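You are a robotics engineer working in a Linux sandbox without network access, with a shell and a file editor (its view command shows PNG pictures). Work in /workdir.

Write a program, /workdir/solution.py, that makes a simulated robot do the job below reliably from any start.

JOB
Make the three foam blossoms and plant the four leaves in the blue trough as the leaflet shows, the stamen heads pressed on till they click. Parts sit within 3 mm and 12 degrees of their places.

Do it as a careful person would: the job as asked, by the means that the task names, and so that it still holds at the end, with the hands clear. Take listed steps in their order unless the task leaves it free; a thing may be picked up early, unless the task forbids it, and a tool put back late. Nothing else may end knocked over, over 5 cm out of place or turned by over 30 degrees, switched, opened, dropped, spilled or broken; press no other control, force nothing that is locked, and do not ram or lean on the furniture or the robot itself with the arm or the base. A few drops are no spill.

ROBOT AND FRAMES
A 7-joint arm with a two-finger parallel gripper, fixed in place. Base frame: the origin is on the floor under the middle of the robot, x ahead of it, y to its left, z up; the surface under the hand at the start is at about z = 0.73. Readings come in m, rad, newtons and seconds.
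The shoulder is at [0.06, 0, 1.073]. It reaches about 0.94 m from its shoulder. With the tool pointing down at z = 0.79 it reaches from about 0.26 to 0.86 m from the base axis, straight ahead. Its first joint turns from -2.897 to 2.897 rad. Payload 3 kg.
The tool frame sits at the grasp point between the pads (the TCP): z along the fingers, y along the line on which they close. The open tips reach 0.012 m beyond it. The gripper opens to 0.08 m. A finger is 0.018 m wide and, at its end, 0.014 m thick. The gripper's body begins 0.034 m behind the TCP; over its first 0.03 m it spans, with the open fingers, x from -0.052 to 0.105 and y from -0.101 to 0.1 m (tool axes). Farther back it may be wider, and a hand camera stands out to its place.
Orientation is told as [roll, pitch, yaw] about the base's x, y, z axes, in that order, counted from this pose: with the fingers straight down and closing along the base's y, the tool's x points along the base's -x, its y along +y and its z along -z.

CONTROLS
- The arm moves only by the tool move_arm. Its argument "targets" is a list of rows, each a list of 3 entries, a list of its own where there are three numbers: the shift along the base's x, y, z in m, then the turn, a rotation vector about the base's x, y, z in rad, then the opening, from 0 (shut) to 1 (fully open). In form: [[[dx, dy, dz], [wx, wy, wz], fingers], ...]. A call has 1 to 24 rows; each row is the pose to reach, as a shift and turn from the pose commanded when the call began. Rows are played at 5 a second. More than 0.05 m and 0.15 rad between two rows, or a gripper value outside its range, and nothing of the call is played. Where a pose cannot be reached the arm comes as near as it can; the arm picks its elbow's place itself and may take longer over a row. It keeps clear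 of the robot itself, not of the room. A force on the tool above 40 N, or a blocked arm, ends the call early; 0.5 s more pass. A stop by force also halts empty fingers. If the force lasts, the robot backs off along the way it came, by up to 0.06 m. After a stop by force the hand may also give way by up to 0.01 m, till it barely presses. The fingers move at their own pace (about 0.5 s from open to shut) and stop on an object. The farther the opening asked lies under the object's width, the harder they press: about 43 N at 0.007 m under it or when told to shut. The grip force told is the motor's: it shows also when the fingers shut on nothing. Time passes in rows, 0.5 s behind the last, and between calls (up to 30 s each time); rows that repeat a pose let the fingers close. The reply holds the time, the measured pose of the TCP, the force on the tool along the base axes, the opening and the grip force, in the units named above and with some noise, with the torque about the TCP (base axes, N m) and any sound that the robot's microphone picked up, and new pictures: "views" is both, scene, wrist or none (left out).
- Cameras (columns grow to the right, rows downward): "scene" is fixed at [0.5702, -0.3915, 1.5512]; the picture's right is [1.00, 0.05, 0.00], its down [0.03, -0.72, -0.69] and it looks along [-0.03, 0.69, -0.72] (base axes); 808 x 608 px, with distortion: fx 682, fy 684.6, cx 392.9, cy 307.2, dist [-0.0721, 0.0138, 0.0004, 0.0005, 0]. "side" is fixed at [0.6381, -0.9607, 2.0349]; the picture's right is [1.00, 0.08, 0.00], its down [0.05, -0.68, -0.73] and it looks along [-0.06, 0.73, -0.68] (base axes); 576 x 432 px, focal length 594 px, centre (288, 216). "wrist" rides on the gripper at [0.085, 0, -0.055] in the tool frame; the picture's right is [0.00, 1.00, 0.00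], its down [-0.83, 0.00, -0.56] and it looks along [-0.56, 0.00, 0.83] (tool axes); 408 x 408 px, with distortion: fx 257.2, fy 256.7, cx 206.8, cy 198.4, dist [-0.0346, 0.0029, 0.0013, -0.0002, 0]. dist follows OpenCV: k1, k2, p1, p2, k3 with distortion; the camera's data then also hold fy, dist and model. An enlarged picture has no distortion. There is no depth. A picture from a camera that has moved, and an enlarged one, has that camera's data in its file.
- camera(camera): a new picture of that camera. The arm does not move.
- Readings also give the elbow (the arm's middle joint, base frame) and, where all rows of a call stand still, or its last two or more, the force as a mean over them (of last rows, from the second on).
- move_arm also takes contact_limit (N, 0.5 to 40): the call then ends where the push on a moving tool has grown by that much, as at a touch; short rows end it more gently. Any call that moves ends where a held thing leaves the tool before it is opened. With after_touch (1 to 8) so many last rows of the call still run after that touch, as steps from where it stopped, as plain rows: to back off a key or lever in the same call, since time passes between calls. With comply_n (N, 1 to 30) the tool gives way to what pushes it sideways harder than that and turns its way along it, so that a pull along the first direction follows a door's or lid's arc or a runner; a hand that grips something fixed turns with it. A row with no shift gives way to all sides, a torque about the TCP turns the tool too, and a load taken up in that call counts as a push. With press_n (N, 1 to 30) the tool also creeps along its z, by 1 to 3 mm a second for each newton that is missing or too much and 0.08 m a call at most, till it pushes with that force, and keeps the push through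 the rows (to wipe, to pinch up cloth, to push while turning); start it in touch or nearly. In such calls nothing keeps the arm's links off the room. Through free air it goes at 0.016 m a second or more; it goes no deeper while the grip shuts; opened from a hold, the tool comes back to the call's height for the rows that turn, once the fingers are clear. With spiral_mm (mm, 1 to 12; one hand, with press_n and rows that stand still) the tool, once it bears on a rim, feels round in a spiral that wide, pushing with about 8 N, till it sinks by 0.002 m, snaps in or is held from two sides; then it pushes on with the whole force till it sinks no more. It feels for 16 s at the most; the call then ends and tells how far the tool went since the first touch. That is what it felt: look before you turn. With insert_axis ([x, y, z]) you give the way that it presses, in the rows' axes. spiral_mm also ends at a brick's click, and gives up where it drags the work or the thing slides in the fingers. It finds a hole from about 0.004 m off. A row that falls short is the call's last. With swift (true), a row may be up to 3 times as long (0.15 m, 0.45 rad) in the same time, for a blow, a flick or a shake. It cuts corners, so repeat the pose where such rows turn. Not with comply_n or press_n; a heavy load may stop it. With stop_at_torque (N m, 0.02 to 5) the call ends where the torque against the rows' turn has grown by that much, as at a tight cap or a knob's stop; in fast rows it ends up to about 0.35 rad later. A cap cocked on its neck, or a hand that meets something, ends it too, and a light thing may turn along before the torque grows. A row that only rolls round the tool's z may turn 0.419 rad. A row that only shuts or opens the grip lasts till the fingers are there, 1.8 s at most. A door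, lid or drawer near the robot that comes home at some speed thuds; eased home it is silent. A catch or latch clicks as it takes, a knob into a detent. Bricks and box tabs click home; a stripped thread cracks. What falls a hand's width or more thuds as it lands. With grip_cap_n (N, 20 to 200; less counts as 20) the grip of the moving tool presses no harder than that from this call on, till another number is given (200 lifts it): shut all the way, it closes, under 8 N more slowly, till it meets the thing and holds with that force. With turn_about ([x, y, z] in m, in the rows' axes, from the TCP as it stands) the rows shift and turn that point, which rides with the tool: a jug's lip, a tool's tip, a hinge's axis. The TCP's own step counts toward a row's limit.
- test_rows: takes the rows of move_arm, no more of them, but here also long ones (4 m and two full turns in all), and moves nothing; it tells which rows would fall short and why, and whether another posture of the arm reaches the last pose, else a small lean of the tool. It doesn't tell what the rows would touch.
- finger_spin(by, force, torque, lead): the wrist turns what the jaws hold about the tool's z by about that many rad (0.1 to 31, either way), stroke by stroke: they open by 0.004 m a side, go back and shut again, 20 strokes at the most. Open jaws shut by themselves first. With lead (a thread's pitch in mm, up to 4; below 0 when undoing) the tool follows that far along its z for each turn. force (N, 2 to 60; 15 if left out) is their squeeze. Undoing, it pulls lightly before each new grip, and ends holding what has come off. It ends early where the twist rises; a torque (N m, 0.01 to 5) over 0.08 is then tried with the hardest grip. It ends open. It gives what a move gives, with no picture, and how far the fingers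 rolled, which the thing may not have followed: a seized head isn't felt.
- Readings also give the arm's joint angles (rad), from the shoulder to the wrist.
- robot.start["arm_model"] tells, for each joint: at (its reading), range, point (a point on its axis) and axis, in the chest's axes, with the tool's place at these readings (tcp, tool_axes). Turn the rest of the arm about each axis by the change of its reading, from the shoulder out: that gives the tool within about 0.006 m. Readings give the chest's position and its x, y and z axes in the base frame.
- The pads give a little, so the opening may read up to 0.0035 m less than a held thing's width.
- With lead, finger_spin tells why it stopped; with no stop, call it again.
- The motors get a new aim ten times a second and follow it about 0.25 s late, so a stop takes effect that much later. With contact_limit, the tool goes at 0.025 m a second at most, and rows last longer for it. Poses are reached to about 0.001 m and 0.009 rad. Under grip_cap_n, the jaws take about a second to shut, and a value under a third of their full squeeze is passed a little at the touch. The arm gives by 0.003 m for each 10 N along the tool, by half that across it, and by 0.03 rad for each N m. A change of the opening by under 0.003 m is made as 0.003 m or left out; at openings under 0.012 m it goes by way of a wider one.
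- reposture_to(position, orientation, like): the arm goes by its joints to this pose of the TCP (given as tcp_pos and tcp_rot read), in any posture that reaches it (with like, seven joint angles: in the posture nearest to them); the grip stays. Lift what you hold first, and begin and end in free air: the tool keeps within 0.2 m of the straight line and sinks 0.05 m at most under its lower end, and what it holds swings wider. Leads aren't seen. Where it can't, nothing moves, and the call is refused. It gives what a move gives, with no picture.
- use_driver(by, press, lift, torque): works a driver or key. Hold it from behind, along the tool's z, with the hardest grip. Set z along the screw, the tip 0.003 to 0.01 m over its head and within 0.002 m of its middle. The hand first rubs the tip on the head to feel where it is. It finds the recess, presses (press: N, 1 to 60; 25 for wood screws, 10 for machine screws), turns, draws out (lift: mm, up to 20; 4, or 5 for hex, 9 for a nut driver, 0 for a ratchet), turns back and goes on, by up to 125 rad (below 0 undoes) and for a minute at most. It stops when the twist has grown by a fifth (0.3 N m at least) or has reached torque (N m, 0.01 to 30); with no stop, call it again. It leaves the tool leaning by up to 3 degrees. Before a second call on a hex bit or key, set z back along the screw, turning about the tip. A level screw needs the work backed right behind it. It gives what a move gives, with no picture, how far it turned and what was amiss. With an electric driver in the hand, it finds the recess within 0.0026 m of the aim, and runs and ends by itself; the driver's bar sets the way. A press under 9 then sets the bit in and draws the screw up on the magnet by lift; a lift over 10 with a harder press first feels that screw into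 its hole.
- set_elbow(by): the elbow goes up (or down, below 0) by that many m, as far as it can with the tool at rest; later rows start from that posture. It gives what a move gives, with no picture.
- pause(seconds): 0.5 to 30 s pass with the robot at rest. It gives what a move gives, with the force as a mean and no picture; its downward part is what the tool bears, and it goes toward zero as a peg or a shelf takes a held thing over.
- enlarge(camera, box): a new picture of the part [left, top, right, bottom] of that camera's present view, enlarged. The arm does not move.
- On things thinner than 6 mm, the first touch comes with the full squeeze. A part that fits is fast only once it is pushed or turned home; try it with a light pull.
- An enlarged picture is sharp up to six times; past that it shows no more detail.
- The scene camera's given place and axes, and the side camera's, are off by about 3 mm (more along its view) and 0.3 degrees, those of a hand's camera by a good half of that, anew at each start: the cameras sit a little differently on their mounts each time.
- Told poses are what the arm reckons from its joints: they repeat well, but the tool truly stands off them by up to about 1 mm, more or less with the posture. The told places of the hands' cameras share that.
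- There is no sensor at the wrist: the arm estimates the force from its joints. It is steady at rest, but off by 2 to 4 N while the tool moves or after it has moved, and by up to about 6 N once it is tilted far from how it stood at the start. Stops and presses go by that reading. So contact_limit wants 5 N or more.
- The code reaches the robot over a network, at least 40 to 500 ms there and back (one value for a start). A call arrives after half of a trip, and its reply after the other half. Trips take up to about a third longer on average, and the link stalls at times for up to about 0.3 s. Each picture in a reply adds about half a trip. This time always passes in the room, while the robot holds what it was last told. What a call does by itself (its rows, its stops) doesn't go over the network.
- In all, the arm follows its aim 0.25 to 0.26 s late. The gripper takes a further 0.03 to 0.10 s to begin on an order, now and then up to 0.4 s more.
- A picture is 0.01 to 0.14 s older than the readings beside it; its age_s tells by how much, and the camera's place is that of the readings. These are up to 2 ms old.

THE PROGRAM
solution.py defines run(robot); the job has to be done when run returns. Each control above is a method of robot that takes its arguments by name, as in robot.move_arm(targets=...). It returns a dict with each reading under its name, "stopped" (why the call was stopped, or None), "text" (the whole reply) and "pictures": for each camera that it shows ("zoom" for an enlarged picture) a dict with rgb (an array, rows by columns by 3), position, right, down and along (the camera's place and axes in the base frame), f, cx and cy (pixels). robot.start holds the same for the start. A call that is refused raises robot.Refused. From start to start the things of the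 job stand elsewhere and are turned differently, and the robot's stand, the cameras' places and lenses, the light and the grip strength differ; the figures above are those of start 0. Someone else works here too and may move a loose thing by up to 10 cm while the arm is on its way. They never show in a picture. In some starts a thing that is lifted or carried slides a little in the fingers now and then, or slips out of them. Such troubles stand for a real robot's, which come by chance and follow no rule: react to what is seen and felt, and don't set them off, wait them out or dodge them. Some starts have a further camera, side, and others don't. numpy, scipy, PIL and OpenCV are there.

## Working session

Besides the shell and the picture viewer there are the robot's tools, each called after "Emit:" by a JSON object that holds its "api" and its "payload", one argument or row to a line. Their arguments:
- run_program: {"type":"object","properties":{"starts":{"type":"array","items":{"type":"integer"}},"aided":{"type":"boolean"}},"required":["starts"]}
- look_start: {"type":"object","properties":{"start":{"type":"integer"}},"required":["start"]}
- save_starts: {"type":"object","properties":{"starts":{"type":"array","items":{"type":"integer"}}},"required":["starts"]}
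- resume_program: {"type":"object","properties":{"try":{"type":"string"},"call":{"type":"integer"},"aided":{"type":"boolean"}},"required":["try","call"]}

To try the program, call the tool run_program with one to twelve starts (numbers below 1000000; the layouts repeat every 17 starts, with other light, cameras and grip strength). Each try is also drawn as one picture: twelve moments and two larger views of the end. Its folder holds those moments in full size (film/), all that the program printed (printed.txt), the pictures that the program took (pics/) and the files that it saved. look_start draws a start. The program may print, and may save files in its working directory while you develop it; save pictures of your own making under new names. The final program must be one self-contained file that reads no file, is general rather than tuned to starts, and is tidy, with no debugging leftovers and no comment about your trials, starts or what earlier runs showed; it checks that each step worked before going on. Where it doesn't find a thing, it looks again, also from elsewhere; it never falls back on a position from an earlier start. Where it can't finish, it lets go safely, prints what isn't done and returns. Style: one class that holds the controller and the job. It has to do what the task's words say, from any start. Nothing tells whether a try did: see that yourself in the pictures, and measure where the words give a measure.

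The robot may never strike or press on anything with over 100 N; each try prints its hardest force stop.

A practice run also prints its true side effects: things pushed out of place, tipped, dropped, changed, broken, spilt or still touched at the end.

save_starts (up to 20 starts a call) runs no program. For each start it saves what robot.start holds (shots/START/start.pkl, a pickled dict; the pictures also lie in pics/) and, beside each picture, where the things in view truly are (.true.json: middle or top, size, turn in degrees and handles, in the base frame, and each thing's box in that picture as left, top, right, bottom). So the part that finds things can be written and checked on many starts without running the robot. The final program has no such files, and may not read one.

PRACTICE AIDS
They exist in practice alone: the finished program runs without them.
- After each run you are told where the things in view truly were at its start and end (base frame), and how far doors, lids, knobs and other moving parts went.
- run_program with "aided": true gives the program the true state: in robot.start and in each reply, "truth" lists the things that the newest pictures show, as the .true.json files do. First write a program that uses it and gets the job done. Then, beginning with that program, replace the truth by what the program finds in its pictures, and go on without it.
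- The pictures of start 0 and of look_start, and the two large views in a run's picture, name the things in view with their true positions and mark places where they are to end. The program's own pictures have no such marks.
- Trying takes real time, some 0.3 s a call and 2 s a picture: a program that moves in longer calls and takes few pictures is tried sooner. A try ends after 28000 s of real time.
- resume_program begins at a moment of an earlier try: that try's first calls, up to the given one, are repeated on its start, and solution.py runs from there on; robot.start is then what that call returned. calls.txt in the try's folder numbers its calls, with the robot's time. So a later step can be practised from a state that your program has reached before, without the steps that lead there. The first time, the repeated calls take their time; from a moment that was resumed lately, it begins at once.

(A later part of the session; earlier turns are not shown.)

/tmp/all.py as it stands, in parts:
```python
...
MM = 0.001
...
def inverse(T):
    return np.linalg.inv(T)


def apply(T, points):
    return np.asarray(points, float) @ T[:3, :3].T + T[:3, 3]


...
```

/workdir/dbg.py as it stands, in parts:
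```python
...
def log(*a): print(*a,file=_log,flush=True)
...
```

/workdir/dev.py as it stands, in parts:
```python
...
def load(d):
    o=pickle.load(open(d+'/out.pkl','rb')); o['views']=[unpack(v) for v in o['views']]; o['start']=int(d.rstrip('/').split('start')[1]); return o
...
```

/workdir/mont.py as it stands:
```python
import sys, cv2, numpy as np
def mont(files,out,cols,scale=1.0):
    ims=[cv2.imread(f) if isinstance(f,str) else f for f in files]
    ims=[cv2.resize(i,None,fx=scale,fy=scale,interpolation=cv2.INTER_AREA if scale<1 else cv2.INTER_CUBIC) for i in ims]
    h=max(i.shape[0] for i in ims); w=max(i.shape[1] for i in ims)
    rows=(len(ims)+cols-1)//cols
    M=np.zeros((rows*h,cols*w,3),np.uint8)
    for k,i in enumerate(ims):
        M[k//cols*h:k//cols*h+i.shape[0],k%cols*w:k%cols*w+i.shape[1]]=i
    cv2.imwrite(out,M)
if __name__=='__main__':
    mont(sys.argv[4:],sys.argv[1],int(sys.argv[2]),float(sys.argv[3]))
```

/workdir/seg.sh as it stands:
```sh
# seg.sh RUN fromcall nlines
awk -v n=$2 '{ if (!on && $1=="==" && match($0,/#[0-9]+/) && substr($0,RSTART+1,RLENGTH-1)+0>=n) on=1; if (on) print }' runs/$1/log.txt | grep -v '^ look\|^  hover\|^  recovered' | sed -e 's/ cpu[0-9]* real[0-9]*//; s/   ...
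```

```bash
cd /workdir && cat src/i_search.py; sed -n 1,68p src/f_arm.py | grep -v '^$' | head -70
```

```text
# ---------------------------------------------------------------- finding parts, however they lie

COLOURS = dict(calyx="green", leaf="green", large="white", medium="yellow", head="yellow", small="orange")
SOCKETS = cKDTree(np.array(HOLES + RACK_HOLES) * MM)
SYMMETRY = dict(calyx=72, large=72, medium=72, small=72, leaf=360, head=1)


def make_part(kind, T, sure, merit=0.0):
    return Record(kind=kind, pose=T, sure=sure, merit=merit)


def part_points(part, T=None):
    return apply(part.pose if T is None else T, MODELS[part.kind].hull)


def middle_of(part):
    return apply(part.pose, MODELS[part.kind].middle)


def grain_at(view, point):
    """The width of a pixel at the point."""
    return np.linalg.norm(point - view.eye[:3, 3]) / view.focal[0]


def opened(mask, radius):
    return cv2.morphologyEx(mask.astype(np.uint8), cv2.MORPH_OPEN, disc(radius)) > 0


def grown(mask, radius):
    return cv2.dilate(mask.astype(np.uint8), disc(radius)) > 0


def colour_patches(view, mask, grain):
    """Where the mask clearly has the colour of one or another kind of part."""
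    red, blue = tints(view).transpose(2, 0, 1)
    green, pale = (red < -0.12) & (blue < -0.2), blue > -0.58
    patches = dict(green=(green, 1), white=(~green & (blue > -0.7) & (view.rgb[..., 1] > 90), 7),
                   yellow=(~green & ~pale & (red < 0.35), 2.5), orange=(~pale & (red >= 0.33), 3.5))
    return {colour: opened(mask & patch, radius * MM / grain) for colour, (patch, radius) in patches.items()}


def all_orientations(kind):
    count = 110
    height, round_about = 1 - 2 * np.arange(count) / (count - 0.99), 2.39996 * np.arange(count)
    tips = np.column_stack([np.cos(round_about), np.sin(round_about), 0 * height]) * np.arccos(height)[:, None]
    spins = np.linspace(0, SYMMETRY[kind], SYMMETRY[kind] // 20 + 1, endpoint=False)
    return (np.array([turn(tip) for tip in tips])[:, None] @ np.array([spin(a) for a in spins])).reshape(-1, 4, 4)


def settle(model, poses, shadows, scale):
    """One step that draws each pose into the shadows' room and out to their outlines, and its cost before that."""
    points, every = carried(poses, model.hull), np.arange(len(poses))[:, None]
    spots, pulls, weights = [], [], []
    for view, way_in, outline, grain in ((each.view, each.way_in, each.outline, each.grain) for each in shadows):
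        uv = pixels(view, points).astype(np.float32)
        nearest = (np.sum(uv ** 2, 2)[:, None] - 2 * outline @ uv.transpose(0, 2, 1)).argmin(2)
        way_out = outline - uv[every, nearest]
        way_out *= np.maximum(0, 1 - 1.2 * MM / (grain * np.linalg.norm(way_out, axis=2, keepdims=True) + 1e-9))
        for spot, way in ((points, sample(way_in, uv)), (points[every, nearest], way_out)):
            spots.append(spot)
            pulls.append(way @ view.eye[:3, :2].T * grain)
            weights.append(np.full(spot.shape[1], (2 if spot is points else 1) / spot.shape[1] / len(shadows)))
    gaps = np.where(SOCKETS.query(points[..., :2])[0] < 5 * MM, 1, room_gap(points))
    spots = np.hstack(spots + [points[every, gaps.argmin(1)[:, None]]])
    pulls = np.hstack(pulls + [-gaps.min(1)[:, None, None] * UP])
    weights = np.concatenate(weights + [[0.1]])
    length, middles = np.linalg.norm(pulls, axis=2), carried(poses, model.middle[None])
    rows = np.concatenate([unit(pulls), np.cross(spots - middles, unit(pulls)) / 0.015], 2)
    trust = (rows * (weights / (1 + (length / scale) ** 2) ** 2)[..., None]).transpose(0, 2, 1)
    step = np.linalg.solve(trust @ rows + 0.015 * np.eye(6), trust @ length[..., None])[..., 0]
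    moved = poses.copy()
    moved[:, :3, :3] = Rotation.from_rotvec(step[:, 3:] / 0.015).as_matrix() @ poses[:, :3, :3]
    moved[:, :3, 3] = middles[:, 0] + step[:, :3] - moved[:, :3, :3] @ model.middle
    return moved, np.minimum(length, scale) @ weights / scale


def turned_apart(kind, A, B):
    """The angle between two poses of a part, leaving out turns that make no difference."""
    between = inverse(A) @ B
    twist = np.degrees(np.arctan2(between[1, 0] - between[0, 1], between[0, 0] + between[1, 1]))
    return max(angle(A[:3, 2], B[:3, 2]), abs(wrapped(twist, SYMMETRY[kind])))


def likely_poses(kind, poses, shadows):
    """The few different poses, reached from the given ones, that match the shadows best."""
    for count, scale in zip(np.geomspace(len(poses), 120, 14).astype(int), np.geomspace(0.01, 0.002, 14)):
        poses, cost = settle(MODELS[kind], poses[:count], shadows, scale)
        poses, cost = poses[cost.argsort()], np.sort(cost)
    chosen = []
    for T in poses[cost < 1.4 * cost[0] + 0.08]:
        if len(chosen) < 8 and all(turned_apart(kind, T, S) > 15 or distance(T, S) > 0.006 for S in chosen):
            chosen.append(T)
    return chosen


def shadow(sight, blob):
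    """The sight with a blob, points on its outline, and the way into the room from each pixel."""
    way_in = distance_transform_edt(~sight.room, return_distances=False, return_indices=True) - np.indices(blob.shape)
    way_in[:, [0, -1]], way_in[:, :, [0, -1]] = 0, 0
    outline = np.argwhere(blob & grown(~blob, 1))[:, ::-1].astype(np.float32)
    return Record(**vars(sight), blob=blob, outline=spread_out(outline, 50),
                  way_in=np.dstack(way_in[::-1]).astype(np.float32))


def head_sense(T, view):
    """Above nil if the head's top is the redder end, as its anthers are."""
    red = tints(view)[..., 0]
    foot, top = [sample(red, pixels(view, apply(T, [(x * MM, y * MM, z * MM) for x in (-3, 0, 3) for y in (-3, 0, 3)])))
                 for z in (4, 21)]
    return float(np.clip(np.median(top) - np.median(foot), -0.15, 0.15))


def judged(kind, fit, shadows):
    """The fit as a part, with how much of the blobs it explains (mm squared) and whether it can be trusted."""
    covered = spilt = sense = 0.0
    for each in shadows:
        area = silhouette(each.view, MODELS[kind], fit.pose) * (each.grain / MM) ** 2 / len(shadows)
        covered, spilt = covered + area[each.blob].sum(), spilt + area[~each.room].sum()
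        sense += 1.5 * head_sense(fit.pose, each.view) / len(shadows) if kind == "head" else 0
    sense += 0.05 * fit.pose[2, 2] * (kind in LAYERS)
    return make_part(kind, fit.pose, spilt < 0.25 * covered and fit.fit > 0.62,
                     (covered - 1.5 * spilt) * (0.2 + fit.fit + sense))


def blobs_of(mask, grain):
    """The mask's separate patches, without specks, the largest first."""
    mask = opened(mask, 0.8 * MM / grain)
    _, labels, stats, _ = cv2.connectedComponentsWithStats(grown(mask, 3 * MM / grain).astype(np.uint8))
    blobs = [(labels == k) & mask for k in np.argsort(-stats[1:, 4]) + 1]
    return [blob for blob in blobs if blob.sum() * (grain / MM) ** 2 > 90]


def coloured_blobs(sight, colour):
    """The blobs not yet explained that hold this colour, less what has another."""
    foreign = np.any([patch for other, patch in sight.patches.items() if other != colour], 0) & ~sight.patches[colour]
    blobs = blobs_of(sight.left & ~grown(foreign, 1.5 * MM / sight.grain), sight.grain)
    return [blob for blob in blobs if np.sum(blob & sight.patches[colour]) * (sight.grain / MM) ** 2 > 35]


def blob_heights(colour, blob, sights):
    """Where a blob of the last sight may lie: on what is under it, or where the others show the same colour."""
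    view, uv = sights[-1].view, np.argwhere(blob)[::5, ::-1]
    on_soil = support_height(at_height(view, uv.mean(0), 0.008)) == 0
    heights = np.r_[0.008 + (0 if on_soil else MAT[2, 1]), np.arange(-0.04, 0.09, 0.004)]
    shares = np.zeros(len(heights))
    for sight in sights[:-1]:
        alike = np.pad(grown(sight.left & sight.patches[colour], 2 * MM / sight.grain)[1:-1, 1:-1], 1).astype(np.float32)
        shares += [sample(alike, pixels(sight.view, at_height(view, uv, z))).mean() for z in heights]
    best = shares.argmax()
    return heights[[0, best]] if shares[best] > shares[0] + 0.15 and abs(heights[best] - heights[0]) > 0.01 else heights[:1]


def explain(colour, blob, height, sights, random):
    """The part of that colour which best explains a blob of the last sight, and what the others show there."""
    view, uv = sights[-1].view, np.argwhere(blob)[:, ::-1]
    spots = at_height(view, uv, height)
    point, kinds = spots.mean(0), [kind for kind in COLOURS if COLOURS[kind] == colour]
    if np.any(grown(blob, 2) & sights[-1].cut) and np.abs(uv - view.centre).max(1).min() > view.size[0] / 6:
        return make_part(kinds[-1], pose(point - MODELS[kinds[-1]].middle), False)
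    shadows = [shadow(sights[-1], blob)]
    for sight in sights[:-1]:
        there = np.zeros_like(blob)
        there[tuple(np.clip(pixels(sight.view, spots), 0, sight.view.size - 1).astype(int).T[::-1])] = True
        same = [other for other in coloured_blobs(sight, colour) if np.any(other & grown(there, 4 * MM / sight.grain))]
        if same:
            shadows.append(shadow(sight, np.any(same, 0)))
    parts = []
    for kind in kinds:
        poses = all_orientations(kind)
        poses = np.resize(poses, (max(600, len(poses)), 4, 4))
        aside = (random.choice(spots, len(poses)) - point) * random.random((len(poses), 1)) ** 2
        poses[:, :3, 3] = point + aside - poses[:, :3, :3] @ MODELS[kind].hull.mean(0)
        for T in likely_poses(kind, poses, shadows):
            fit = refine(MODELS[kind], T, [each.view for each in shadows], shift=1.5 * len(shadows), tilt=8, twist=8)
            parts.append(judged(kind, fit, shadows))
    return max(parts, key=lambda part: part.merit)


def make_sight(view, known):
    """A view sorted into what is left to explain, its colours, and the room within which a part may lie."""
    grain = grain_at(view, at_height(view, view.centre, MAT[2, 1]))
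    mask, blind = foreground(view, [(MODELS[part.kind], part.pose) for part in known])
    room = blind | mask | ~grown(~grown(mask, 3 * MM / grain), 3 * MM / grain)
    cut = np.pad(hand_mask(view)[1:-1, 1:-1], 1, constant_values=True)
    return Record(view=view, grain=grain, left=mask, room=room, cut=cut, patches=colour_patches(view, mask, grain))


def parts_in(views, known, random):
    """The parts, other than the known ones, that the last view shows."""
    sights, parts = [make_sight(view, known) for view in views], []
    last = sights[-1]
    for _ in range(20):
        blobs = [(colour, blob) for colour in last.patches for blob in coloured_blobs(last, colour)]
        if not blobs:
            break
        colour, blob = max(blobs, key=lambda entry: entry[1].sum())
        part = max((explain(colour, blob, height, sights, random) for height in blob_heights(colour, blob, sights)),
                   key=lambda part: (part.sure, part.merit))
        parts.append(part)
        for sight in sights if part.sure else []:
            sight.left &= ~grown(silhouette(sight.view, MODELS[part.kind], part.pose), 2.5 * MM / sight.grain)
        if np.sum(last.left & blob) > 0.85 * blob.sum():
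            last.left &= ~blob
    return parts


def merged(old, new):
    """Both lists of parts, without the doubtful ones that another part accounts for."""
    parts = []
    for part in sorted(new + old, key=lambda part: (not part.sure, -part.merit)):
        alike = [other for other in parts if COLOURS[other.kind] == COLOURS[part.kind]]
        if all(np.linalg.norm((part_points(other) - middle_of(part))[:, :2], axis=1).min() > 0.012 if not part.sure else
               np.linalg.norm(middle_of(other) - middle_of(part)) > 0.009 for other in alike):
            parts.append(part)
    return parts
# ---------------------------------------------------------------- the arm's joints
def make_arm(start, world):
    """The arm in the given frame; its limits leave out a straight elbow, a straight wrist and a hand folded back."""
    model = start["arm_model"]
    chest = inverse(world) @ pose(start["chest position"], np.transpose(start["chest axes"]))
    limits = np.transpose(model["range"]) + [[0.06], [-0.06]]
    limits[0, 1], limits[0, 3], limits[:, 5] = -0.9, 0.66, (0.1, 2.5)
    return Record(at=np.array(model["at"]), limits=limits, points=apply(chest, model["point"]),
                  axes=unit(model["axis"] @ chest[:3, :3].T), ahead=heading(chest[:3, 0]),
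                  tool=chest @ pose(model["tcp"], np.transpose(model["tool_axes"])))
def forward(arm, postures):
    """For each posture: the tool's pose, and a point and the axis of each joint."""
    chain = np.tile(np.eye(4), (len(postures), 1, 1))
    points, axes = np.zeros((2, len(postures), 7, 3))
    for k, angles in enumerate((postures - arm.at).T[:, :, None, None]):
        points[:, k] = chain[:, :3, :3] @ arm.points[k] + chain[:, :3, 3]
        axes[:, k] = chain[:, :3, :3] @ arm.axes[k]
        generator = np.zeros((4, 4))
        generator[:3] = np.column_stack([np.cross(np.eye(3), arm.axes[k]), np.cross(arm.points[k], arm.axes[k])])
        chain = chain @ (np.eye(4) + np.sin(angles) * generator + (1 - np.cos(angles)) * (generator @ generator))
    return chain @ arm.tool, points, axes
def solve(arm, goals, postures, rounds=30, ease=0.15):
    """Postures near the given ones that reach the goals, eased off the joints' ends, and whether they do."""
    low, high = arm.limits
    for k in range(rounds + 1):
        tools, points, axes = forward(arm, postures)
        turns = Rotation.from_matrix(goals[..., :3, :3] @ tools[:, :3, :3].transpose(0, 2, 1)).as_rotvec()
        miss = np.hstack([goals[..., :3, 3] - tools[:, :3, 3], 0.3 * turns])
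        if k == rounds:
            return postures, np.linalg.norm(miss, axis=1) < 1.5 * MM
        jacobian = np.concatenate([np.cross(axes, tools[:, None, :3, 3] - points), 0.3 * axes], 2).transpose(0, 2, 1)
        free = np.where((postures <= low) | (postures >= high), 0.1, 1.0)[:, None]
        weighted = (jacobian * free).transpose(0, 2, 1)
        pseudo = weighted @ np.linalg.inv(jacobian @ weighted + 1e-4 * np.eye(6))
        drift = ease * (k < rounds - 4) * (np.clip(postures, low + 0.6, high - 0.6) - postures)
        step = drift + (pseudo @ (miss - (jacobian @ drift[..., None])[..., 0])[..., None])[..., 0]
        postures = np.clip(postures + step / np.maximum(1, np.abs(step).max(1, keepdims=True) / 0.35), low, high)
def within_reach(arm, tools):
    """A quick test that sorts out poses for which the wrist would be too far from the shoulder."""
    span = tools[:, :3, 3] - 0.207 * tools[:, :3, 2] - arm.points[1]
    along = np.sum(span * tools[:, :3, 2], 1)
    return np.hypot(along, np.linalg.norm(np.cross(span, tools[:, :3, 2]), axis=1) - 0.088) < 0.714
def postures_for(arm, tools, present):
    """For each pose several postures, found from the present one and from some usual ones, and which reach it."""
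    usual = np.array([[0, 0.5, 0, 1.7, wrist, 1.0, roll] for wrist in (-1.8, 0, 1.8) for roll in (-2.3, 0.7)])
    seeds = np.tile(np.vstack([present, usual]), (len(tools), 1, 1))
    away = tools[:, :3, 3] - arm.points[0]
    seeds[:, 1:, 0] = np.radians(wrapped(np.degrees(np.arctan2(away[:, 1], away[:, 0])) - arm.ahead))[:, None]
    postures, reached = solve(arm, np.repeat(tools, seeds.shape[1], 0), seeds.reshape(-1, 7))
    return postures.reshape(seeds.shape), reached.reshape(seeds.shape[:2])
def strain(arm, postures):
    """Nil in an easy posture, and up to about one with a joint at its end."""
    slack = np.minimum(postures - arm.limits[0], arm.limits[1] - postures)
    slack[..., 3] += 0.15
    return np.sum(np.maximum(0, 1 - slack / 0.35) ** 2, -1)
```

```bash
cd /workdir && sh ev.sh 032_start1 032_start12 032_start16; sh seg.sh 032_start16 160 24; cd runs/032_start16 && python ../../mont.py /workdir/v/a.png 4 0.8 d026.jpg d027.jpg d028.jpg d029.jpg d030.jpg d031.jpg d032.jpg d033.jpg
```

```text
032_start1 V
   leaf4#90:Hh=0.7/5 leaf3#130:Ss,Hh=0.3/6 leaf2#218:Rr,Ssmsms,Hs,Hh=0.9/5 leaf1#406:Ss,Hh=0.7/6
   calyx1#487:Hh=1.1/2 calyx2#530:Hh=1.2/0 calyx3#559:Hh=1.2/0
   large1#587:Hh=0.5/0 large2#618:Hh=1.1/1 large3#646:Hh=0.5/1
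   medium1#680:Hh=0.2/0 medium2#710:Hh=0.7/0 medium3#750:H[is not in the fingers],Hh=0.1/1
   small1#809:Hh=0.3/0 small2#836:Hh=2.0/0 small3#868:Hh=2.1/1
   head1#901:Hh(noclick)=1.2/0,H[is not in the fingers],H[is not in the fingers],[no way to take],H[is not in the fingers]*,[no way to take],[no way to take],[no way to take],[no way to take],[no way to take],[no way to take],[no way to take],[no way to take],[no way to take] GAVE UP the stamen hea END 16 #1211 t1656 tcp
032_start12 V
   leaf4#85:Hh=0.6/5 leaf3#122:Ssms,Hh=0.6/5 leaf2#231:Ssms,Hh=0.6/7 leaf1#330:Hh=1.4/5
   calyx1#380:Hh=0.8/0 calyx2#429:Hh=0.7/1 calyx3#472:Hh=0.2/6
   large1#510:Hh=1.1/0 large2#551:Hh=0.6/1 large3#582:Hh=0.6/1
   medium1#617:Hh=0.7/0 medium2#648:Hh=0.7/1 medium3#693:Hh=0.4/0
   small1#733:Hh=1.2/3 small2#762:Hh=0.8/1 small3#793:Hh=0.3/2
   head1#825:Hh=0.9/1 head2#875:Hhmhm[no way to set  down],Hh=0.9/1 head3#994:Hr,Hhmhmhmhm,Hh[can't be made out in t],Hh[can't be made out in t],H[is not in the fingers]V,Hh[can't be made out in t],Hh[can't be made out in t],Hh[can't be made out in t],Hh=0.7/1 END 19 #1474 t1788 tcp
032_start16 V
   leaf4#80:Hs,Hh=1.0/4 leaf3#160:Hhmhmhmhm,Ss,Hs,Hhmhmhmhm,Ss,Ssmsmsmsm,S?r,Ss,Hh=0.6/8 leaf2#659:Ssms,Ss,Hh=0.8/7 leaf1#810:Hh=1.5/5
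   calyx1#856:Hh=1.4/2 calyx2#887:Hh=0.5/0 calyx3#918:Hh=0.8/0
   large1#960:Hhmh=1.5/0 large2#1003:Hh=0.9/1 large3#1030:Hh=1.2/3
   medium1#1111:Hh=0.7/0 medium2#1157:HTh=0.2/0 medium3#1210:Hh=0.6/1
   small1#1251:Hh=0.4/0 small2#1296:Hh=1.3/0 small3#1334:Hhmh[can't be made out in t],VHh=0.5/0
   head1#1478:Hh(noclick)(bad 1.3/1),HThm[the trough was lost fr],H??????hm??????[can't be made out in t],H???[the trough was lost fr],H[the trough was lost fr],H??[the arm was stopped on],H[no free way],H[the trough was lost fr],H[the trough was lost fr],H[the trough was lost fr],HThmhmhmhm,Hhmhmhmhm,Hhm?[can't be made out in t],H?[can't be made out in t] GAVE UP the stamen hea END 16 #2516 t3329 tcp
== leaf 3 #160 ln3 w20.5 g0.1 F[-0.8 -0.3 0.1]
 plan 1.1s xyz[222.1 -137.8 -25.1] yaw-163.0 tilt29.7 -> home xyz[45. -30. 0.] yaw-75.0 tilt0.0 c2.6 G [-6.2 2.2 13. ] th0 ln30 w12
 held moved5.3 [5. -0.5 14.6] xyz[224.5 -138.1 18.9] yaw-176.3 tilt30.6 fit0.97 n4 sq0.37 d025 #182 ln30 w6.5 g22.3 F[0.8 0.4 0. ]
 held moved0.1 [4.9 -0.5 14.6] xyz[44.8 -29.9 25. ] yaw-74.8 tilt0.1 fit0.98 n2 sq0.37 d026 #188 ln4 w6.5 g22.0 F[0.3 -0. -0.6]
 slack [-0.3 0.4 0.4] fit0.97
 stop 193  5: touch
 held moved0.1 [5. -0.5 14.6] xyz[44.5 -29.5 25. ] yaw-74.8 tilt0.7 fit0.97 n2 sq0.37 d027 #195 ln4 w6.5 g21.6 F[-0.4 -0.4 -0.3]
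 lower False #195 ln4 w6.5 g21.6 F[-0.4 -0.4 -0.3]
 held moved0.1 [5. -0.5 14.6] xyz[44.8 -29.7 26. ] yaw-75.3 tilt0.3 fit0.98 n2 sq0.37 d028 #198 ln3 w6.5 g21.8 F[-1.2 -0.4 -0.4]
 slack [-0.3 0.4 0.6] fit0.97
 stop 201  5: touch
 held moved0.2 [5.1 -0.5 14.5] xyz[44.9 -29.7 25.3] yaw-74.3 tilt0.5 fit0.97 n2 sq0.37 d029 #203 ln3 w6.5 g22.0 F[-0.1 -0.4 -0.4]
 lower False #203 ln3 w6.5 g22.0 F[-0.1 -0.4 -0.4]
 held moved0.1 [5.1 -0.5 14.5] xyz[44.6 -29.9 25.1] yaw-75.2 tilt0.3 fit0.98 n2 sq0.37 d030 #206 ln3 w6.5 g21.7 F[-1.5 -0.5 -0. ]
 slack [-0.3 0.4 0.2] fit0.95
 stop 209  5: touch
 held moved0.1 [5.1 -0.5 14.5] xyz[44.9 -29.6 25.6] yaw-74.9 tilt0.2 fit0.97 n2 sq0.37 d031 #211 ln3 w6.5 g22.1 F[-0.4 0. 1. ]
 lower False #211 ln3 w6.5 g22.1 F[-0.4 0. 1. ]
 held moved0.1 [5.2 -0.5 14.5] xyz[45.6 -30.6 25.4] yaw-74.9 tilt0.1 fit0.97 n2 sq0.37 d032 #214 ln3 w6.5 g22.3 F[-0.9 -0.7 0.4]
 slack [-0.2 0.3 0.4] fit0.98
 stop 217  5: touch
 held moved0.1 [5.3 -0.4 14.5] xyz[44.8 -29.5 25.1] yaw-74.8 tilt0.1 fit0.97 n2 sq0.37 d033 #219 ln3 w6.5 g21.2 F[-0.4 0. -1.1]
 lower False #219 ln3 w6.5 g21.2 F[-0.4 0. -1.1]
== leaf 3 #230 ln34 w20.5 g0.1 F[0. 0.4 -0.9]
```

View /workdir/v/a.png

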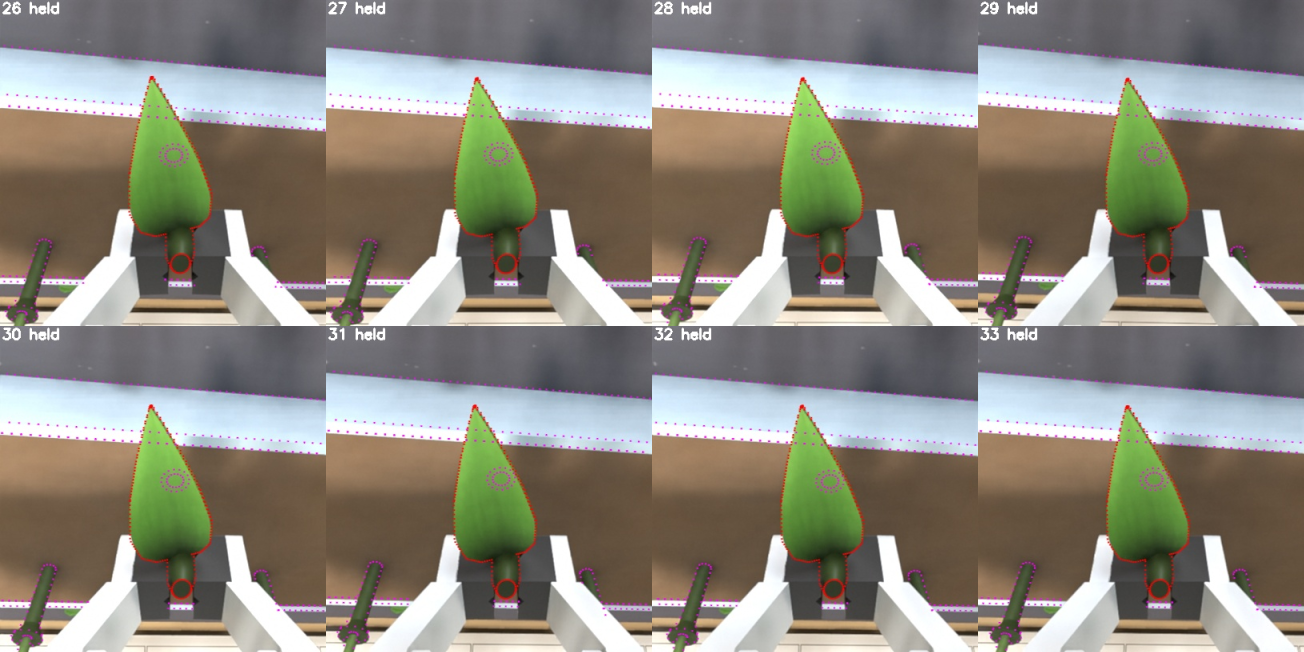

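```bash
cd /workdir && cat dev.py | head -40; cat > chk9.py <<'E'
from dev import *
import re,sys,pickle
for run in sys.argv[1:]:
    lines=open('runs/%s/log.txt'%run).read().split('\n'); cur=None; last=None
    for l in lines:
        if l.startswith('=='): cur=l[3:9]
        if not cur or not cur.startswith('leaf'): continue
        m=re.search(r'held moved.* sq([\d.-]+) (d\d+) (#\d+)',l)
        if m: last=m
        if l.startswith('  hover'): role=l.split()[1]; h=last
        if l.startswith('  lower') and role!='rest':
            d,Ts=pickle.load(open('runs/%s/%s.pkl'%(run,h[2]),'rb'))
            T=inverse(d['tool'])@Ts[0]; sq=float(h[1]); T[:3,:3]=np.diag([1,1/(1-sq),1])@T[:3,:3]
            print(run[4:],h[2],h[3],role,l.split()[1],'o',np.round(T[:3,3]/MM,1),'z',np.round(T[:3,2],2),'x',np.round(T[:3,0],2),'tip',np.round(apply(T,[0,0,-.016])/MM,1),sq)
E
python chk9.py 032_start1 032_start12 032_start16
```

```text
import glob,pickle,sys,time,json
import os
open('/tmp/all.py','w').write(_src:=''.join(open(_f).read() for _f in sorted(glob.glob('/workdir/src/[a-y]_*.py')))); exec(compile(_src,'/tmp/all.py','exec'))
np.set_printoptions(precision=4,suppress=True,linewidth=170)
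from mont import mont
def vfile(path):
    path=path.replace('.png',''); d=json.load(open(path+'.json')); d['rgb']=cv2.imread(path+'.png')[...,::-1]; return make_view(d)
def draw(view,items,scale=1,col=None):
    im=cv2.resize(view.rgb[...,::-1].copy(),None,fx=scale,fy=scale,interpolation=cv2.INTER_CUBIC)
    for k,(m,T) in enumerate(items):
        i,uv,n=contour(view,m,T)
        for u in uv:
            cv2.circle(im,tuple(np.round(((u+.5)*scale-.5)*8).astype(int).tolist()),5,col or [(0,0,255),(255,0,255),(255,128,0)][k%3],-1,cv2.LINE_AA,3)
    return im
def shapefit(build,p0,groups,mount=None,fitmount=False,reaches=(12,8,5,4,3,3),fixed=(),posedof=None,viewshift=0,verbose=True,minstr=2.0,prior=1.0):
    """groups: list of dict(T,views[,run]); build(p)->(pieces,spacing). mount: dict run->6vec"""
    names=[k for k in p0 if k not in fixed]; p=dict(p0); mount={k:np.array(v,float) for k,v in (mount or {0:np.zeros(6)}).items()}; mk=list(mount)
    posedof=posedof or [0,1,2,3,4,5]; nd=len(posedof)
    keys=sorted({getattr(v,'key',0) for g in groups for v in g['views']}); vs={k:np.zeros(3) for k in keys}
    def eye(v,m,s): return shifted(v.told@nudged(np.eye(4),m[getattr(v,'run',mk[0])]*1e-3),s[getattr(v,'key',0)]*1e-3)
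    for reach in reaches:
        pcs,sp=build(p); M=mesh(pcs,sp); obs=[]
        for gi,g in enumerate(groups):
            for v in g['views']:
                v.eye=eye(v,mount,vs); i,uv,n=contour(v,M,g['T'])
                if len(i)<3: continue
                d,s=nearest_edges(v,uv,n,max(2,reach*min(1,v.focal[0]/900))); ok=s>minstr
                obs.append((gi,v,i[ok],n[ok],np.sum(n*uv,1)[ok]+d[ok],np.minimum(1,np.sqrt(s[ok]/10))))
        V0=M.vertices; J=[]
        for k in names:
            q=dict(p); q[k]+=0.01; J.append((np.concatenate([v for v,_ in build(q)[0]])*MM-V0)/0.01)
        J=np.array(J).reshape(len(names),*V0.shape)
        def unpack(x):
            a=len(names); dp=x[:a]; Ts=[]
            for g in groups:
                s=np.zeros(6); s[posedof]=x[a:a+nd]; a+=nd; Ts.append(nudged(g['T'],s*[1e-3,1e-3,1e-3,1e-2,1e-2,1e-2]))
            m=dict(mount); s=dict(vs)
            if fitmount:
                for k in mk: m[k]=mount[k]+x[a:a+6]; a+=6
            if viewshift:
start1 d015 #118 home True o [-5.1 -0.1 18.4] z [-0.01  0.02 -1.  ] x [-1.   -0.02  0.01] tip [-4.9 -0.3 34.4] 0.39
start1 d021 #164 stand True o [-2.1  0.   8.6] z [ 0.98 -0.   -0.18] x [-0.09 -0.88 -0.46] tip [-17.9   0.1  11.4] 0.38
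start1 d026 #206 home True o [ 3.4 -0.2 17.7] z [ 0.01  0.02 -1.  ] x [1.   0.02 0.01] tip [ 3.2 -0.4 33.7] 0.38
start1 d041 #305 stand False o [-1.9  0.2  6.5] z [ 0.99 -0.03 -0.12] x [-0.01  0.94 -0.33] tip [-17.8   0.6   8.5] 0.4
start1 d043 #313 stand False o [-1.7  0.2  6.3] z [ 0.99 -0.03 -0.11] x [-0.01  0.95 -0.33] tip [-17.6   0.7   8.1] 0.41
start1 d046 #327 stand True o [-2.5  0.1  7.6] z [ 0.99 -0.02 -0.15] x [-0.03  0.94 -0.32] tip [-18.3   0.5  10. ] 0.39
start1 d051 #361 stand True o [-4.2 -0.  18.6] z [-0.02  0.   -1.  ] x [-1.    0.03  0.02] tip [-3.8 -0.  34.6] 0.39
start1 d056 #396 home True o [-3.3  0.  17.5] z [-0.01  0.   -1.  ] x [-1.   -0.02  0.01] tip [-3.2 -0.  33.5] 0.39
start1 d063 #438 stand True o [-2.4 -0.   7.8] z [ 0.99  0.02 -0.15] x [-0.03 -0.95 -0.32] tip [-18.3  -0.4  10.1] 0.41
start1 d068 #477 home True o [-3.4  0.  16.1] z [-0.17  0.   -0.99] x [-0.99  0.01  0.17] tip [-0.7 -0.  31.9] 0.4
start12 d015 #113 home True o [-3.   0.1 19.9] z [-0.17  0.   -0.99] x [-0.99  0.    0.17] tip [-0.3  0.  35.6] 0.38
start12 d024 #174 stand False o [-2.1  0.1 10.2] z [ 0.99 -0.01 -0.11] x [-0.03 -0.96 -0.25] tip [-18.    0.2  12. ] 0.39
start12 d026 #182 stand True o [-2.5  0.1 10.7] z [ 0.99 -0.   -0.11] x [-0.03 -0.96 -0.25] tip [-18.4   0.1  12.5] 0.39
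start12 d031 #219 home True o [-6.6  0.1 12.9] z [-0.02  0.   -1.  ] x [-0.99  0.15  0.02] tip [-6.3  0.1 28.9] 0.37
start12 d037 #261 stand False o [-1.   0.1  7.2] z [ 0.99  0.01 -0.14] x [-0.04 -0.95 -0.32] tip [-16.9  -0.1   9.4] 0.4
start12 d040 #276 stand True o [-2.   0.1  7.7] z [ 0.99 -0.   -0.17] x [-0.05 -0.96 -0.27] tip [-17.8   0.1  10.4] 0.39
start12 d045 #318 home True o [ 3.3 -0.  18.4] z [ 0.03  0.01 -1.  ] x [1.   0.03 0.03] tip [ 2.8 -0.2 34.4] 0.38
start12 d053 #370 home True o [-6.2  0.1 18.8] z [-0.01 -0.   -1.  ] x [-0.99  0.11  0.01] tip [-6.1  0.1 34.8] 0.39
start16 d015 #109 stand True o [-3.8  0.1 19.9] z [-0.17 -0.   -0.99] x [-0.98 -0.04  0.17] tip [-1.1  0.1 35.7] 0.4
start16 d020 #148 home True o [-5.4  0.1 13.1] z [ 0.06 -0.   -1.  ] x [-1.   -0.01 -0.06] tip [-6.3  0.1 29.1] 0.39
start16 d026 #188 home False o [ 4.9 -0.5 14.6] z [ 0.03  0.05 -1.  ] x [ 0.99 -0.14  0.02] tip [ 4.5 -1.4 30.6] 0.37
start16 d028 #198 home False o [ 5.  -0.5 14.6] z [ 0.02  0.05 -1.  ] x [ 0.99 -0.15  0.02] tip [ 4.6 -1.3 30.6] 0.37
start16 d030 #206 home False o [ 5.1 -0.5 14.5] z [ 0.02  0.05 -1.  ] x [ 0.99 -0.15  0.01] tip [ 4.8 -1.2 30.5] 0.37
start16 d032 #214 home False o [ 5.2 -0.5 14.5] z [ 0.02  0.04 -1.  ] x [ 0.99 -0.15  0.01] tip [ 4.9 -1.2 30.5] 0.37
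start16 d041 #275 stand True o [-1.9  0.2  9.6] z [ 0.94 -0.02 -0.34] x [-0.08  0.94 -0.29] tip [-16.9   0.6  15.1] 0.39
start16 d047 #318 stand True o [ 5.4  0.  12.8] z [ 0.02  0.01 -1.  ] x [ 1.   -0.07  0.02] tip [ 5.1 -0.1 28.8] 0.38
start16 d052 #349 home False o [ 6.9 -0.5 15.5] z [-0.09  0.05 -0.99] x [ 0.99 -0.13 -0.1 ] tip [ 8.3 -1.4 31.4] 0.37
start16 d054 #359 home False o [ 6.7 -0.5 15.6] z [-0.1   0.05 -0.99] x [ 0.99 -0.14 -0.1 ] tip [ 8.3 -1.3 31.5] 0.37
start16 d056 #369 home False o [ 6.7 -0.5 15.6] z [-0.1   0.05 -0.99] x [ 0.98 -0.14 -0.1 ] tip [ 8.3 -1.3 31.5] 0.37
start16 d058 #380 home False o [ 6.8 -0.4 15.6] z [-0.1   0.04 -0.99] x [ 0.98 -0.15 -0.1 ] tip [ 8.3 -1.2 31.5] 0.37
start16 d064 #424 stand True o [-2.6  0.2  8.7] z [ 0.99 -0.01 -0.16] x [-0.04  0.94 -0.32] tip [-18.4   0.4  11.3] 0.39
start16 d070 #473 stand False o [-0.4  0.1  9.8] z [ 0.95  0.02 -0.32] x [-0.1  -0.93 -0.34] tip [-15.5  -0.2  14.9] 0.41
start16 d072 #486 stand False o [-0.4  0.1  9.6] z [ 0.95  0.02 -0.31] x [-0.09 -0.94 -0.34] tip [-15.6  -0.2  14.6] 0.41
start16 d075 #507 stand False o [-0.9 -0.3  9.7] z [ 0.95  0.04 -0.3 ] x [-0.07 -0.93 -0.36] tip [-16.2  -1.   14.4] 0.41
start16 d077 #518 stand False o [-0.3  0.1  9.5] z [ 0.95  0.02 -0.31] x [-0.09 -0.94 -0.34] tip [-15.6  -0.2  14.4] 0.41
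start16 d087 #609 stand True o [-1.7  0.  10.7] z [ 0.94  0.01 -0.33] x [-0.08 -0.97 -0.24] tip [-16.8  -0.1  16. ] 0.39
start16 d092 #647 home True o [ 2.9  0.1 18.4] z [ 0.03 -0.   -1.  ] x [1.   0.01 0.03] tip [ 2.5  0.2 34.4] 0.37
start16 d103 #713 stand False o [-2.3  0.1 11.1] z [-0.88 -0.   -0.48] x [ 0.16  0.95 -0.29] tip [11.7  0.2 18.7] 0.4
start16 d106 #724 stand True o [-2.1  0.1 11.1] z [-0.87 -0.   -0.5 ] x [ 0.17  0.94 -0.3 ] tip [11.8  0.1 19.1] 0.41
start16 d111 #765 stand True o [ 2.3  0.3 15.6] z [ 0.21 -0.01 -0.98] x [ 0.97 -0.11  0.21] tip [-1.   0.5 31.2] 0.38
start16 d116 #798 home True o [ 6.7  0.3 15.7] z [-0.04 -0.02 -1.  ] x [ 0.98  0.19 -0.05] tip [ 7.4  0.6 31.7] 0.38
start16 d122 #844 home True o [-3.4  0.1 17.2] z [-0.17 -0.   -0.99] x [-0.99 -0.    0.17] tip [-0.7  0.1 33. ] 0.4
```

```bash
cd /workdir && sh seg.sh 032_start1 901 34; ls runs/032_start12 | grep -v '^[ds][0-9]'; cat off.py; grep '^== stamen head of blossom 1' runs/032_start1/log.txt | head -1; grep '^== stamen head of blossom 1' runs/032_start12/log.txt | head -1
```

```text
== stamen head of blossom 1 #901 ln1 w50.2 g0.1 F[-0.8 2. 0.1]
 plan 0.7s xyz[260.1 -63.6 -34.1] yaw98.5 tilt83.2 -> home xyz[-95. 22. 64.1] yaw-140.0 tilt0.0 c2.5 G [3.4 -5.9 22.6] th60 ln23 w17
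 held moved2.4 [-16.9 0.3 17.6] xyz[260.4 -63.3 11. ] yaw104.5 tilt88.7 fit0.70 n25 d129 #923 ln23 w16.5 g19.2 F[-0.6 -0.4 -0.1]
 held moved7.6 [-22.2 0.1 17.1] xyz[-97.2 22. 75. ] yaw-125.9 tilt9.2 fit0.83 n7 d130 #929 ln65 w16.2 g18.1 F[-1.6 2. 2.5]
 held moved8.0 [-20.9 1.9 22. ] xyz[-90.1 20.9 79.1] yaw-115.7 tilt11.5 fit0.86 n8 d131 #934 ln74 w16.2 g17.9 F[-2. -0.4 0.5]
 held moved5.0 [-25.4 2. 22.2] xyz[-96.9 22. 75.6] yaw-121.3 tilt2.5 fit0.85 n7 d132 #939 ln63 w15.9 g18.4 F[-0.4 0.2 -0.2]
 held moved5.8 [-22.5 0.8 24.8] xyz[-91.1 22.8 81. ] yaw-114.0 tilt5.5 fit0.86 n3 d133 #942 ln65 w15.9 g18.0 F[-0.6 1.2 -0.1]
 held moved4.4 [-24.2 0.1 22.6] xyz[-97.3 22.6 79.2] yaw-124.7 tilt5.0 fit0.79 n25 d134 #947 ln62 w15.9 g18.5 F[-2.5 0.2 -1.7]
 held moved3.6 [-26.4 -0.2 20.7] xyz[-97.8 22.3 77.9] yaw-119.8 tilt3.4 fit0.81 n2 d135 #952 ln66 w15.9 g18.7 F[-0.1 1.7 -0.4]
 slack [0.2 -0.3 0.1] fit0.99
 held moved2.6 [-27.1 -1.2 19.7] xyz[-96.7 22.2 66. ] yaw-118.5 tilt4.9 fit0.78 n1 d136 #958 ln69 w15.9 g18.2 F[-3.2 0.4 1.3]
 lower True #959 ln70 w15.9 g18.1 F[-2. 1.1 0.6]
 press False #965 ln70 w15.9 g18.3 F[-2.3 0.5 0.7]
 slack [0.2 -0.4 0.1] fit0.98
 SITS d1.2 a0.6 xyz[-94. 21.7 63.2] yaw-0.8 tilt0.6 fit0.91 n2 d137
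== stamen head of blossom 1 #969 ln70 w25.1 g0.1 F[-1.3 2.1 0.1]
 plan 0.6s xyz[271.8 -56. -33.8] yaw-50.6 tilt87.2 -> home xyz[-95. 22. 64.1] yaw-60.0 tilt0.0 c2.8 G [-4.3 -7.4 16.7] th80 ln8 w17
 held moved0.9 [-14.4 0.2 10.9] xyz[272.2 -56.3 10.7] yaw-47.9 tilt85.4 fit0.81 n1 d143 #1004 ln8 w16.5 g19.2 F[-2.2 1.9 -0.4]
 SOUND 1009 ['heard: snap']
 stop 1010  2: the held thing left the tool
 !! study_held the stamen head is not in the fingers | #1011 ln78 w15.7 g0.5 F[-0.9 1.6 2.8] fit0.81 n1 d144
== stamen head of blossom 1 #1023 ln34 w25.4 g0.1 F[-1.5 0.5 0.4]
 plan 0.6s xyz[-277.9 26.1 -34.1] yaw19.5 tilt83.0 -> home xyz[-95. 22. 64.1] yaw0.0 tilt0.0 c2.6 G [-8.4 1.5 16.7] th80 ln4 w17
 held moved1.4 [-15. 0.6 10.8] xyz[-278.3 25.6 11. ] yaw24.4 tilt85.0 fit0.79 n1 d148 #1044 ln4 w16.5 g18.2 F[-1.8 1.5 1.1]
 stop 1049  2: the held thing left the tool
 !! study_held the stamen head is not in the fingers | #1050 ln82 w15.4 g0.5 F[-0.8 0.5 1.8] fit0.79 n1 d149
== stamen head of blossom 1 #1057 ln34 w49.7 g0.2 F[-3.5 0.9 0.4]
 !! plan no way to take the stamen head | #1065 ln28 w49.7 g0.0 F[-1.7 0.9 1.7] xyz[-101.1 125.1 -34.1] yaw-51.5 tilt106.5
== stamen head of blossom 1 #1066 ln28 w49.7 g0.0 F[-1. 1.8 0.2]
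 plan 0.4s xyz[438.8 53.2 -40.8] yaw-43.8 tilt85.6 -> home xyz[-95. 22. 64.1] yaw60.0 tilt0.0 c2.9 G [-4.7 8.2 18.3] th70 ln16 w17
 held moved1.1 [-14.6 0.2 15. ] xyz[438.2 53.9 4.6] yaw-42.6 tilt85.2 fit0.75 n25 d155 #1090 ln16 w16.5 g18.9 F[-1.5 0.6 -2. ]
 stop 1095  2: the held thing left the tool
 !! study_held the stamen head is not in the fingers | #1096 ln70 w15.1 g0.0 F[-2.9 1.1 -1.3] fit0.75 n25 d156
 SOUND 1098 ['heard: thud']
calls.txt
film
film.png
log.txt
pics
printed.txt
solution.py
start.pkl
from dev import *
class Fake:
    def __init__(s,start): s.start=pickle.load(open(f'/workdir/shots/{start%17}/start.pkl','rb'))
def florist(start):
    w,L=pickle.load(open('/workdir/layouts.pkl','rb'))[start]
    f=Florist(Fake(start)); f.set_world(w,f.robot.start); f.loose=[Record(**q) for q in L]; x={7:2,8:2,11:-41,15:16}.get(start%17,-20); f.leaflet=LEAFLET+np.array([[x-6,x+6],[0,0],[0,0]])*MM; return f
def desc(T): return 'xyz%s yaw%.0f tilt%.0f'%(np.round(T[:3,3]/MM),heading(T[:3,0]),angle(T[:3,2],UP))
def one(start):
    f=florist(start); out=[]; slots=make_slots(); n=0
    for k,p in enumerate(f.loose):
        if p.kind not in KINDS: continue
        ss=[s for s in slots if s.kind==p.kind]; slot=ss[n%len(ss)]; n+=1; t=time.time(); T0=p.pose; txt='%d %s %s'%(start,p.kind,desc(p.pose)); worst=0
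        f.planted={s.name:make_part(s.kind,s.pose,True) for s in slots[:slots.index(slot)]}
        keep=f.loose; done={s.kind for s in slots[:slots.index(ss[0])]}; f.loose=[q for q in keep if q.kind not in done]
        for step in range(4):
            try:
                r=f.plan(p,slot); G=r.grasp.tools; worst=max(worst,r.cost)
                txt+=' -> %s %s c%.1f th%.0f ln%.0f w%.0f'%(r.target.role,np.round(r.target.pose[:3,3]/MM).astype(int),r.cost,angle(G[:3,2],-UP),angle((p.pose@G)[:3,2],-UP),r.grasp.width/MM)
            except Trouble as e: txt+=' !! %s'%e; worst=99; break
            if r.target.role=='home': break
            p.pose=r.target.pose
            if r.target.role=='rest':
                if p.kind=='leaf': sd=np.sign(p.pose[2,1]); p.pose=p.pose@spin(sd*20-np.degrees(np.arcsin(p.pose[2,0]))*sd)
                p.pose=shifted(p.pose,-UP*room_gap(apply(p.pose,MODELS[p.kind].vertices)).min())
        p.pose=T0; f.loose=keep
        if worst>LIM or time.time()-t>15: out.append(txt+' %.0fs'%(time.time()-t))
    return out
if __name__=='__main__':
    import multiprocessing as mp
    KINDS=sys.argv[1].split(','); LIM=float(sys.argv[2]); print({k:len(g.cost) for k,g in GRASPS.items()})
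    for r in mp.Pool(2).imap(one,list(map(int,sys.argv[3:])) or range(17)):
        if r: print('\n'.join(r),flush=True)
== stamen head of blossom 1 cpu117 real1522 #901 t1200 tcp[ 94.2  19.1 112.2] ln1 w50.2 g0.1 F[-0.8  2.   0.1]
== stamen head of blossom 1 cpu102 real1283 #825 t1003 tcp[ 93.5  16.1 114. ] ln10 w50.5 g0.1 F[-0.4  0.3 -1.8]
```

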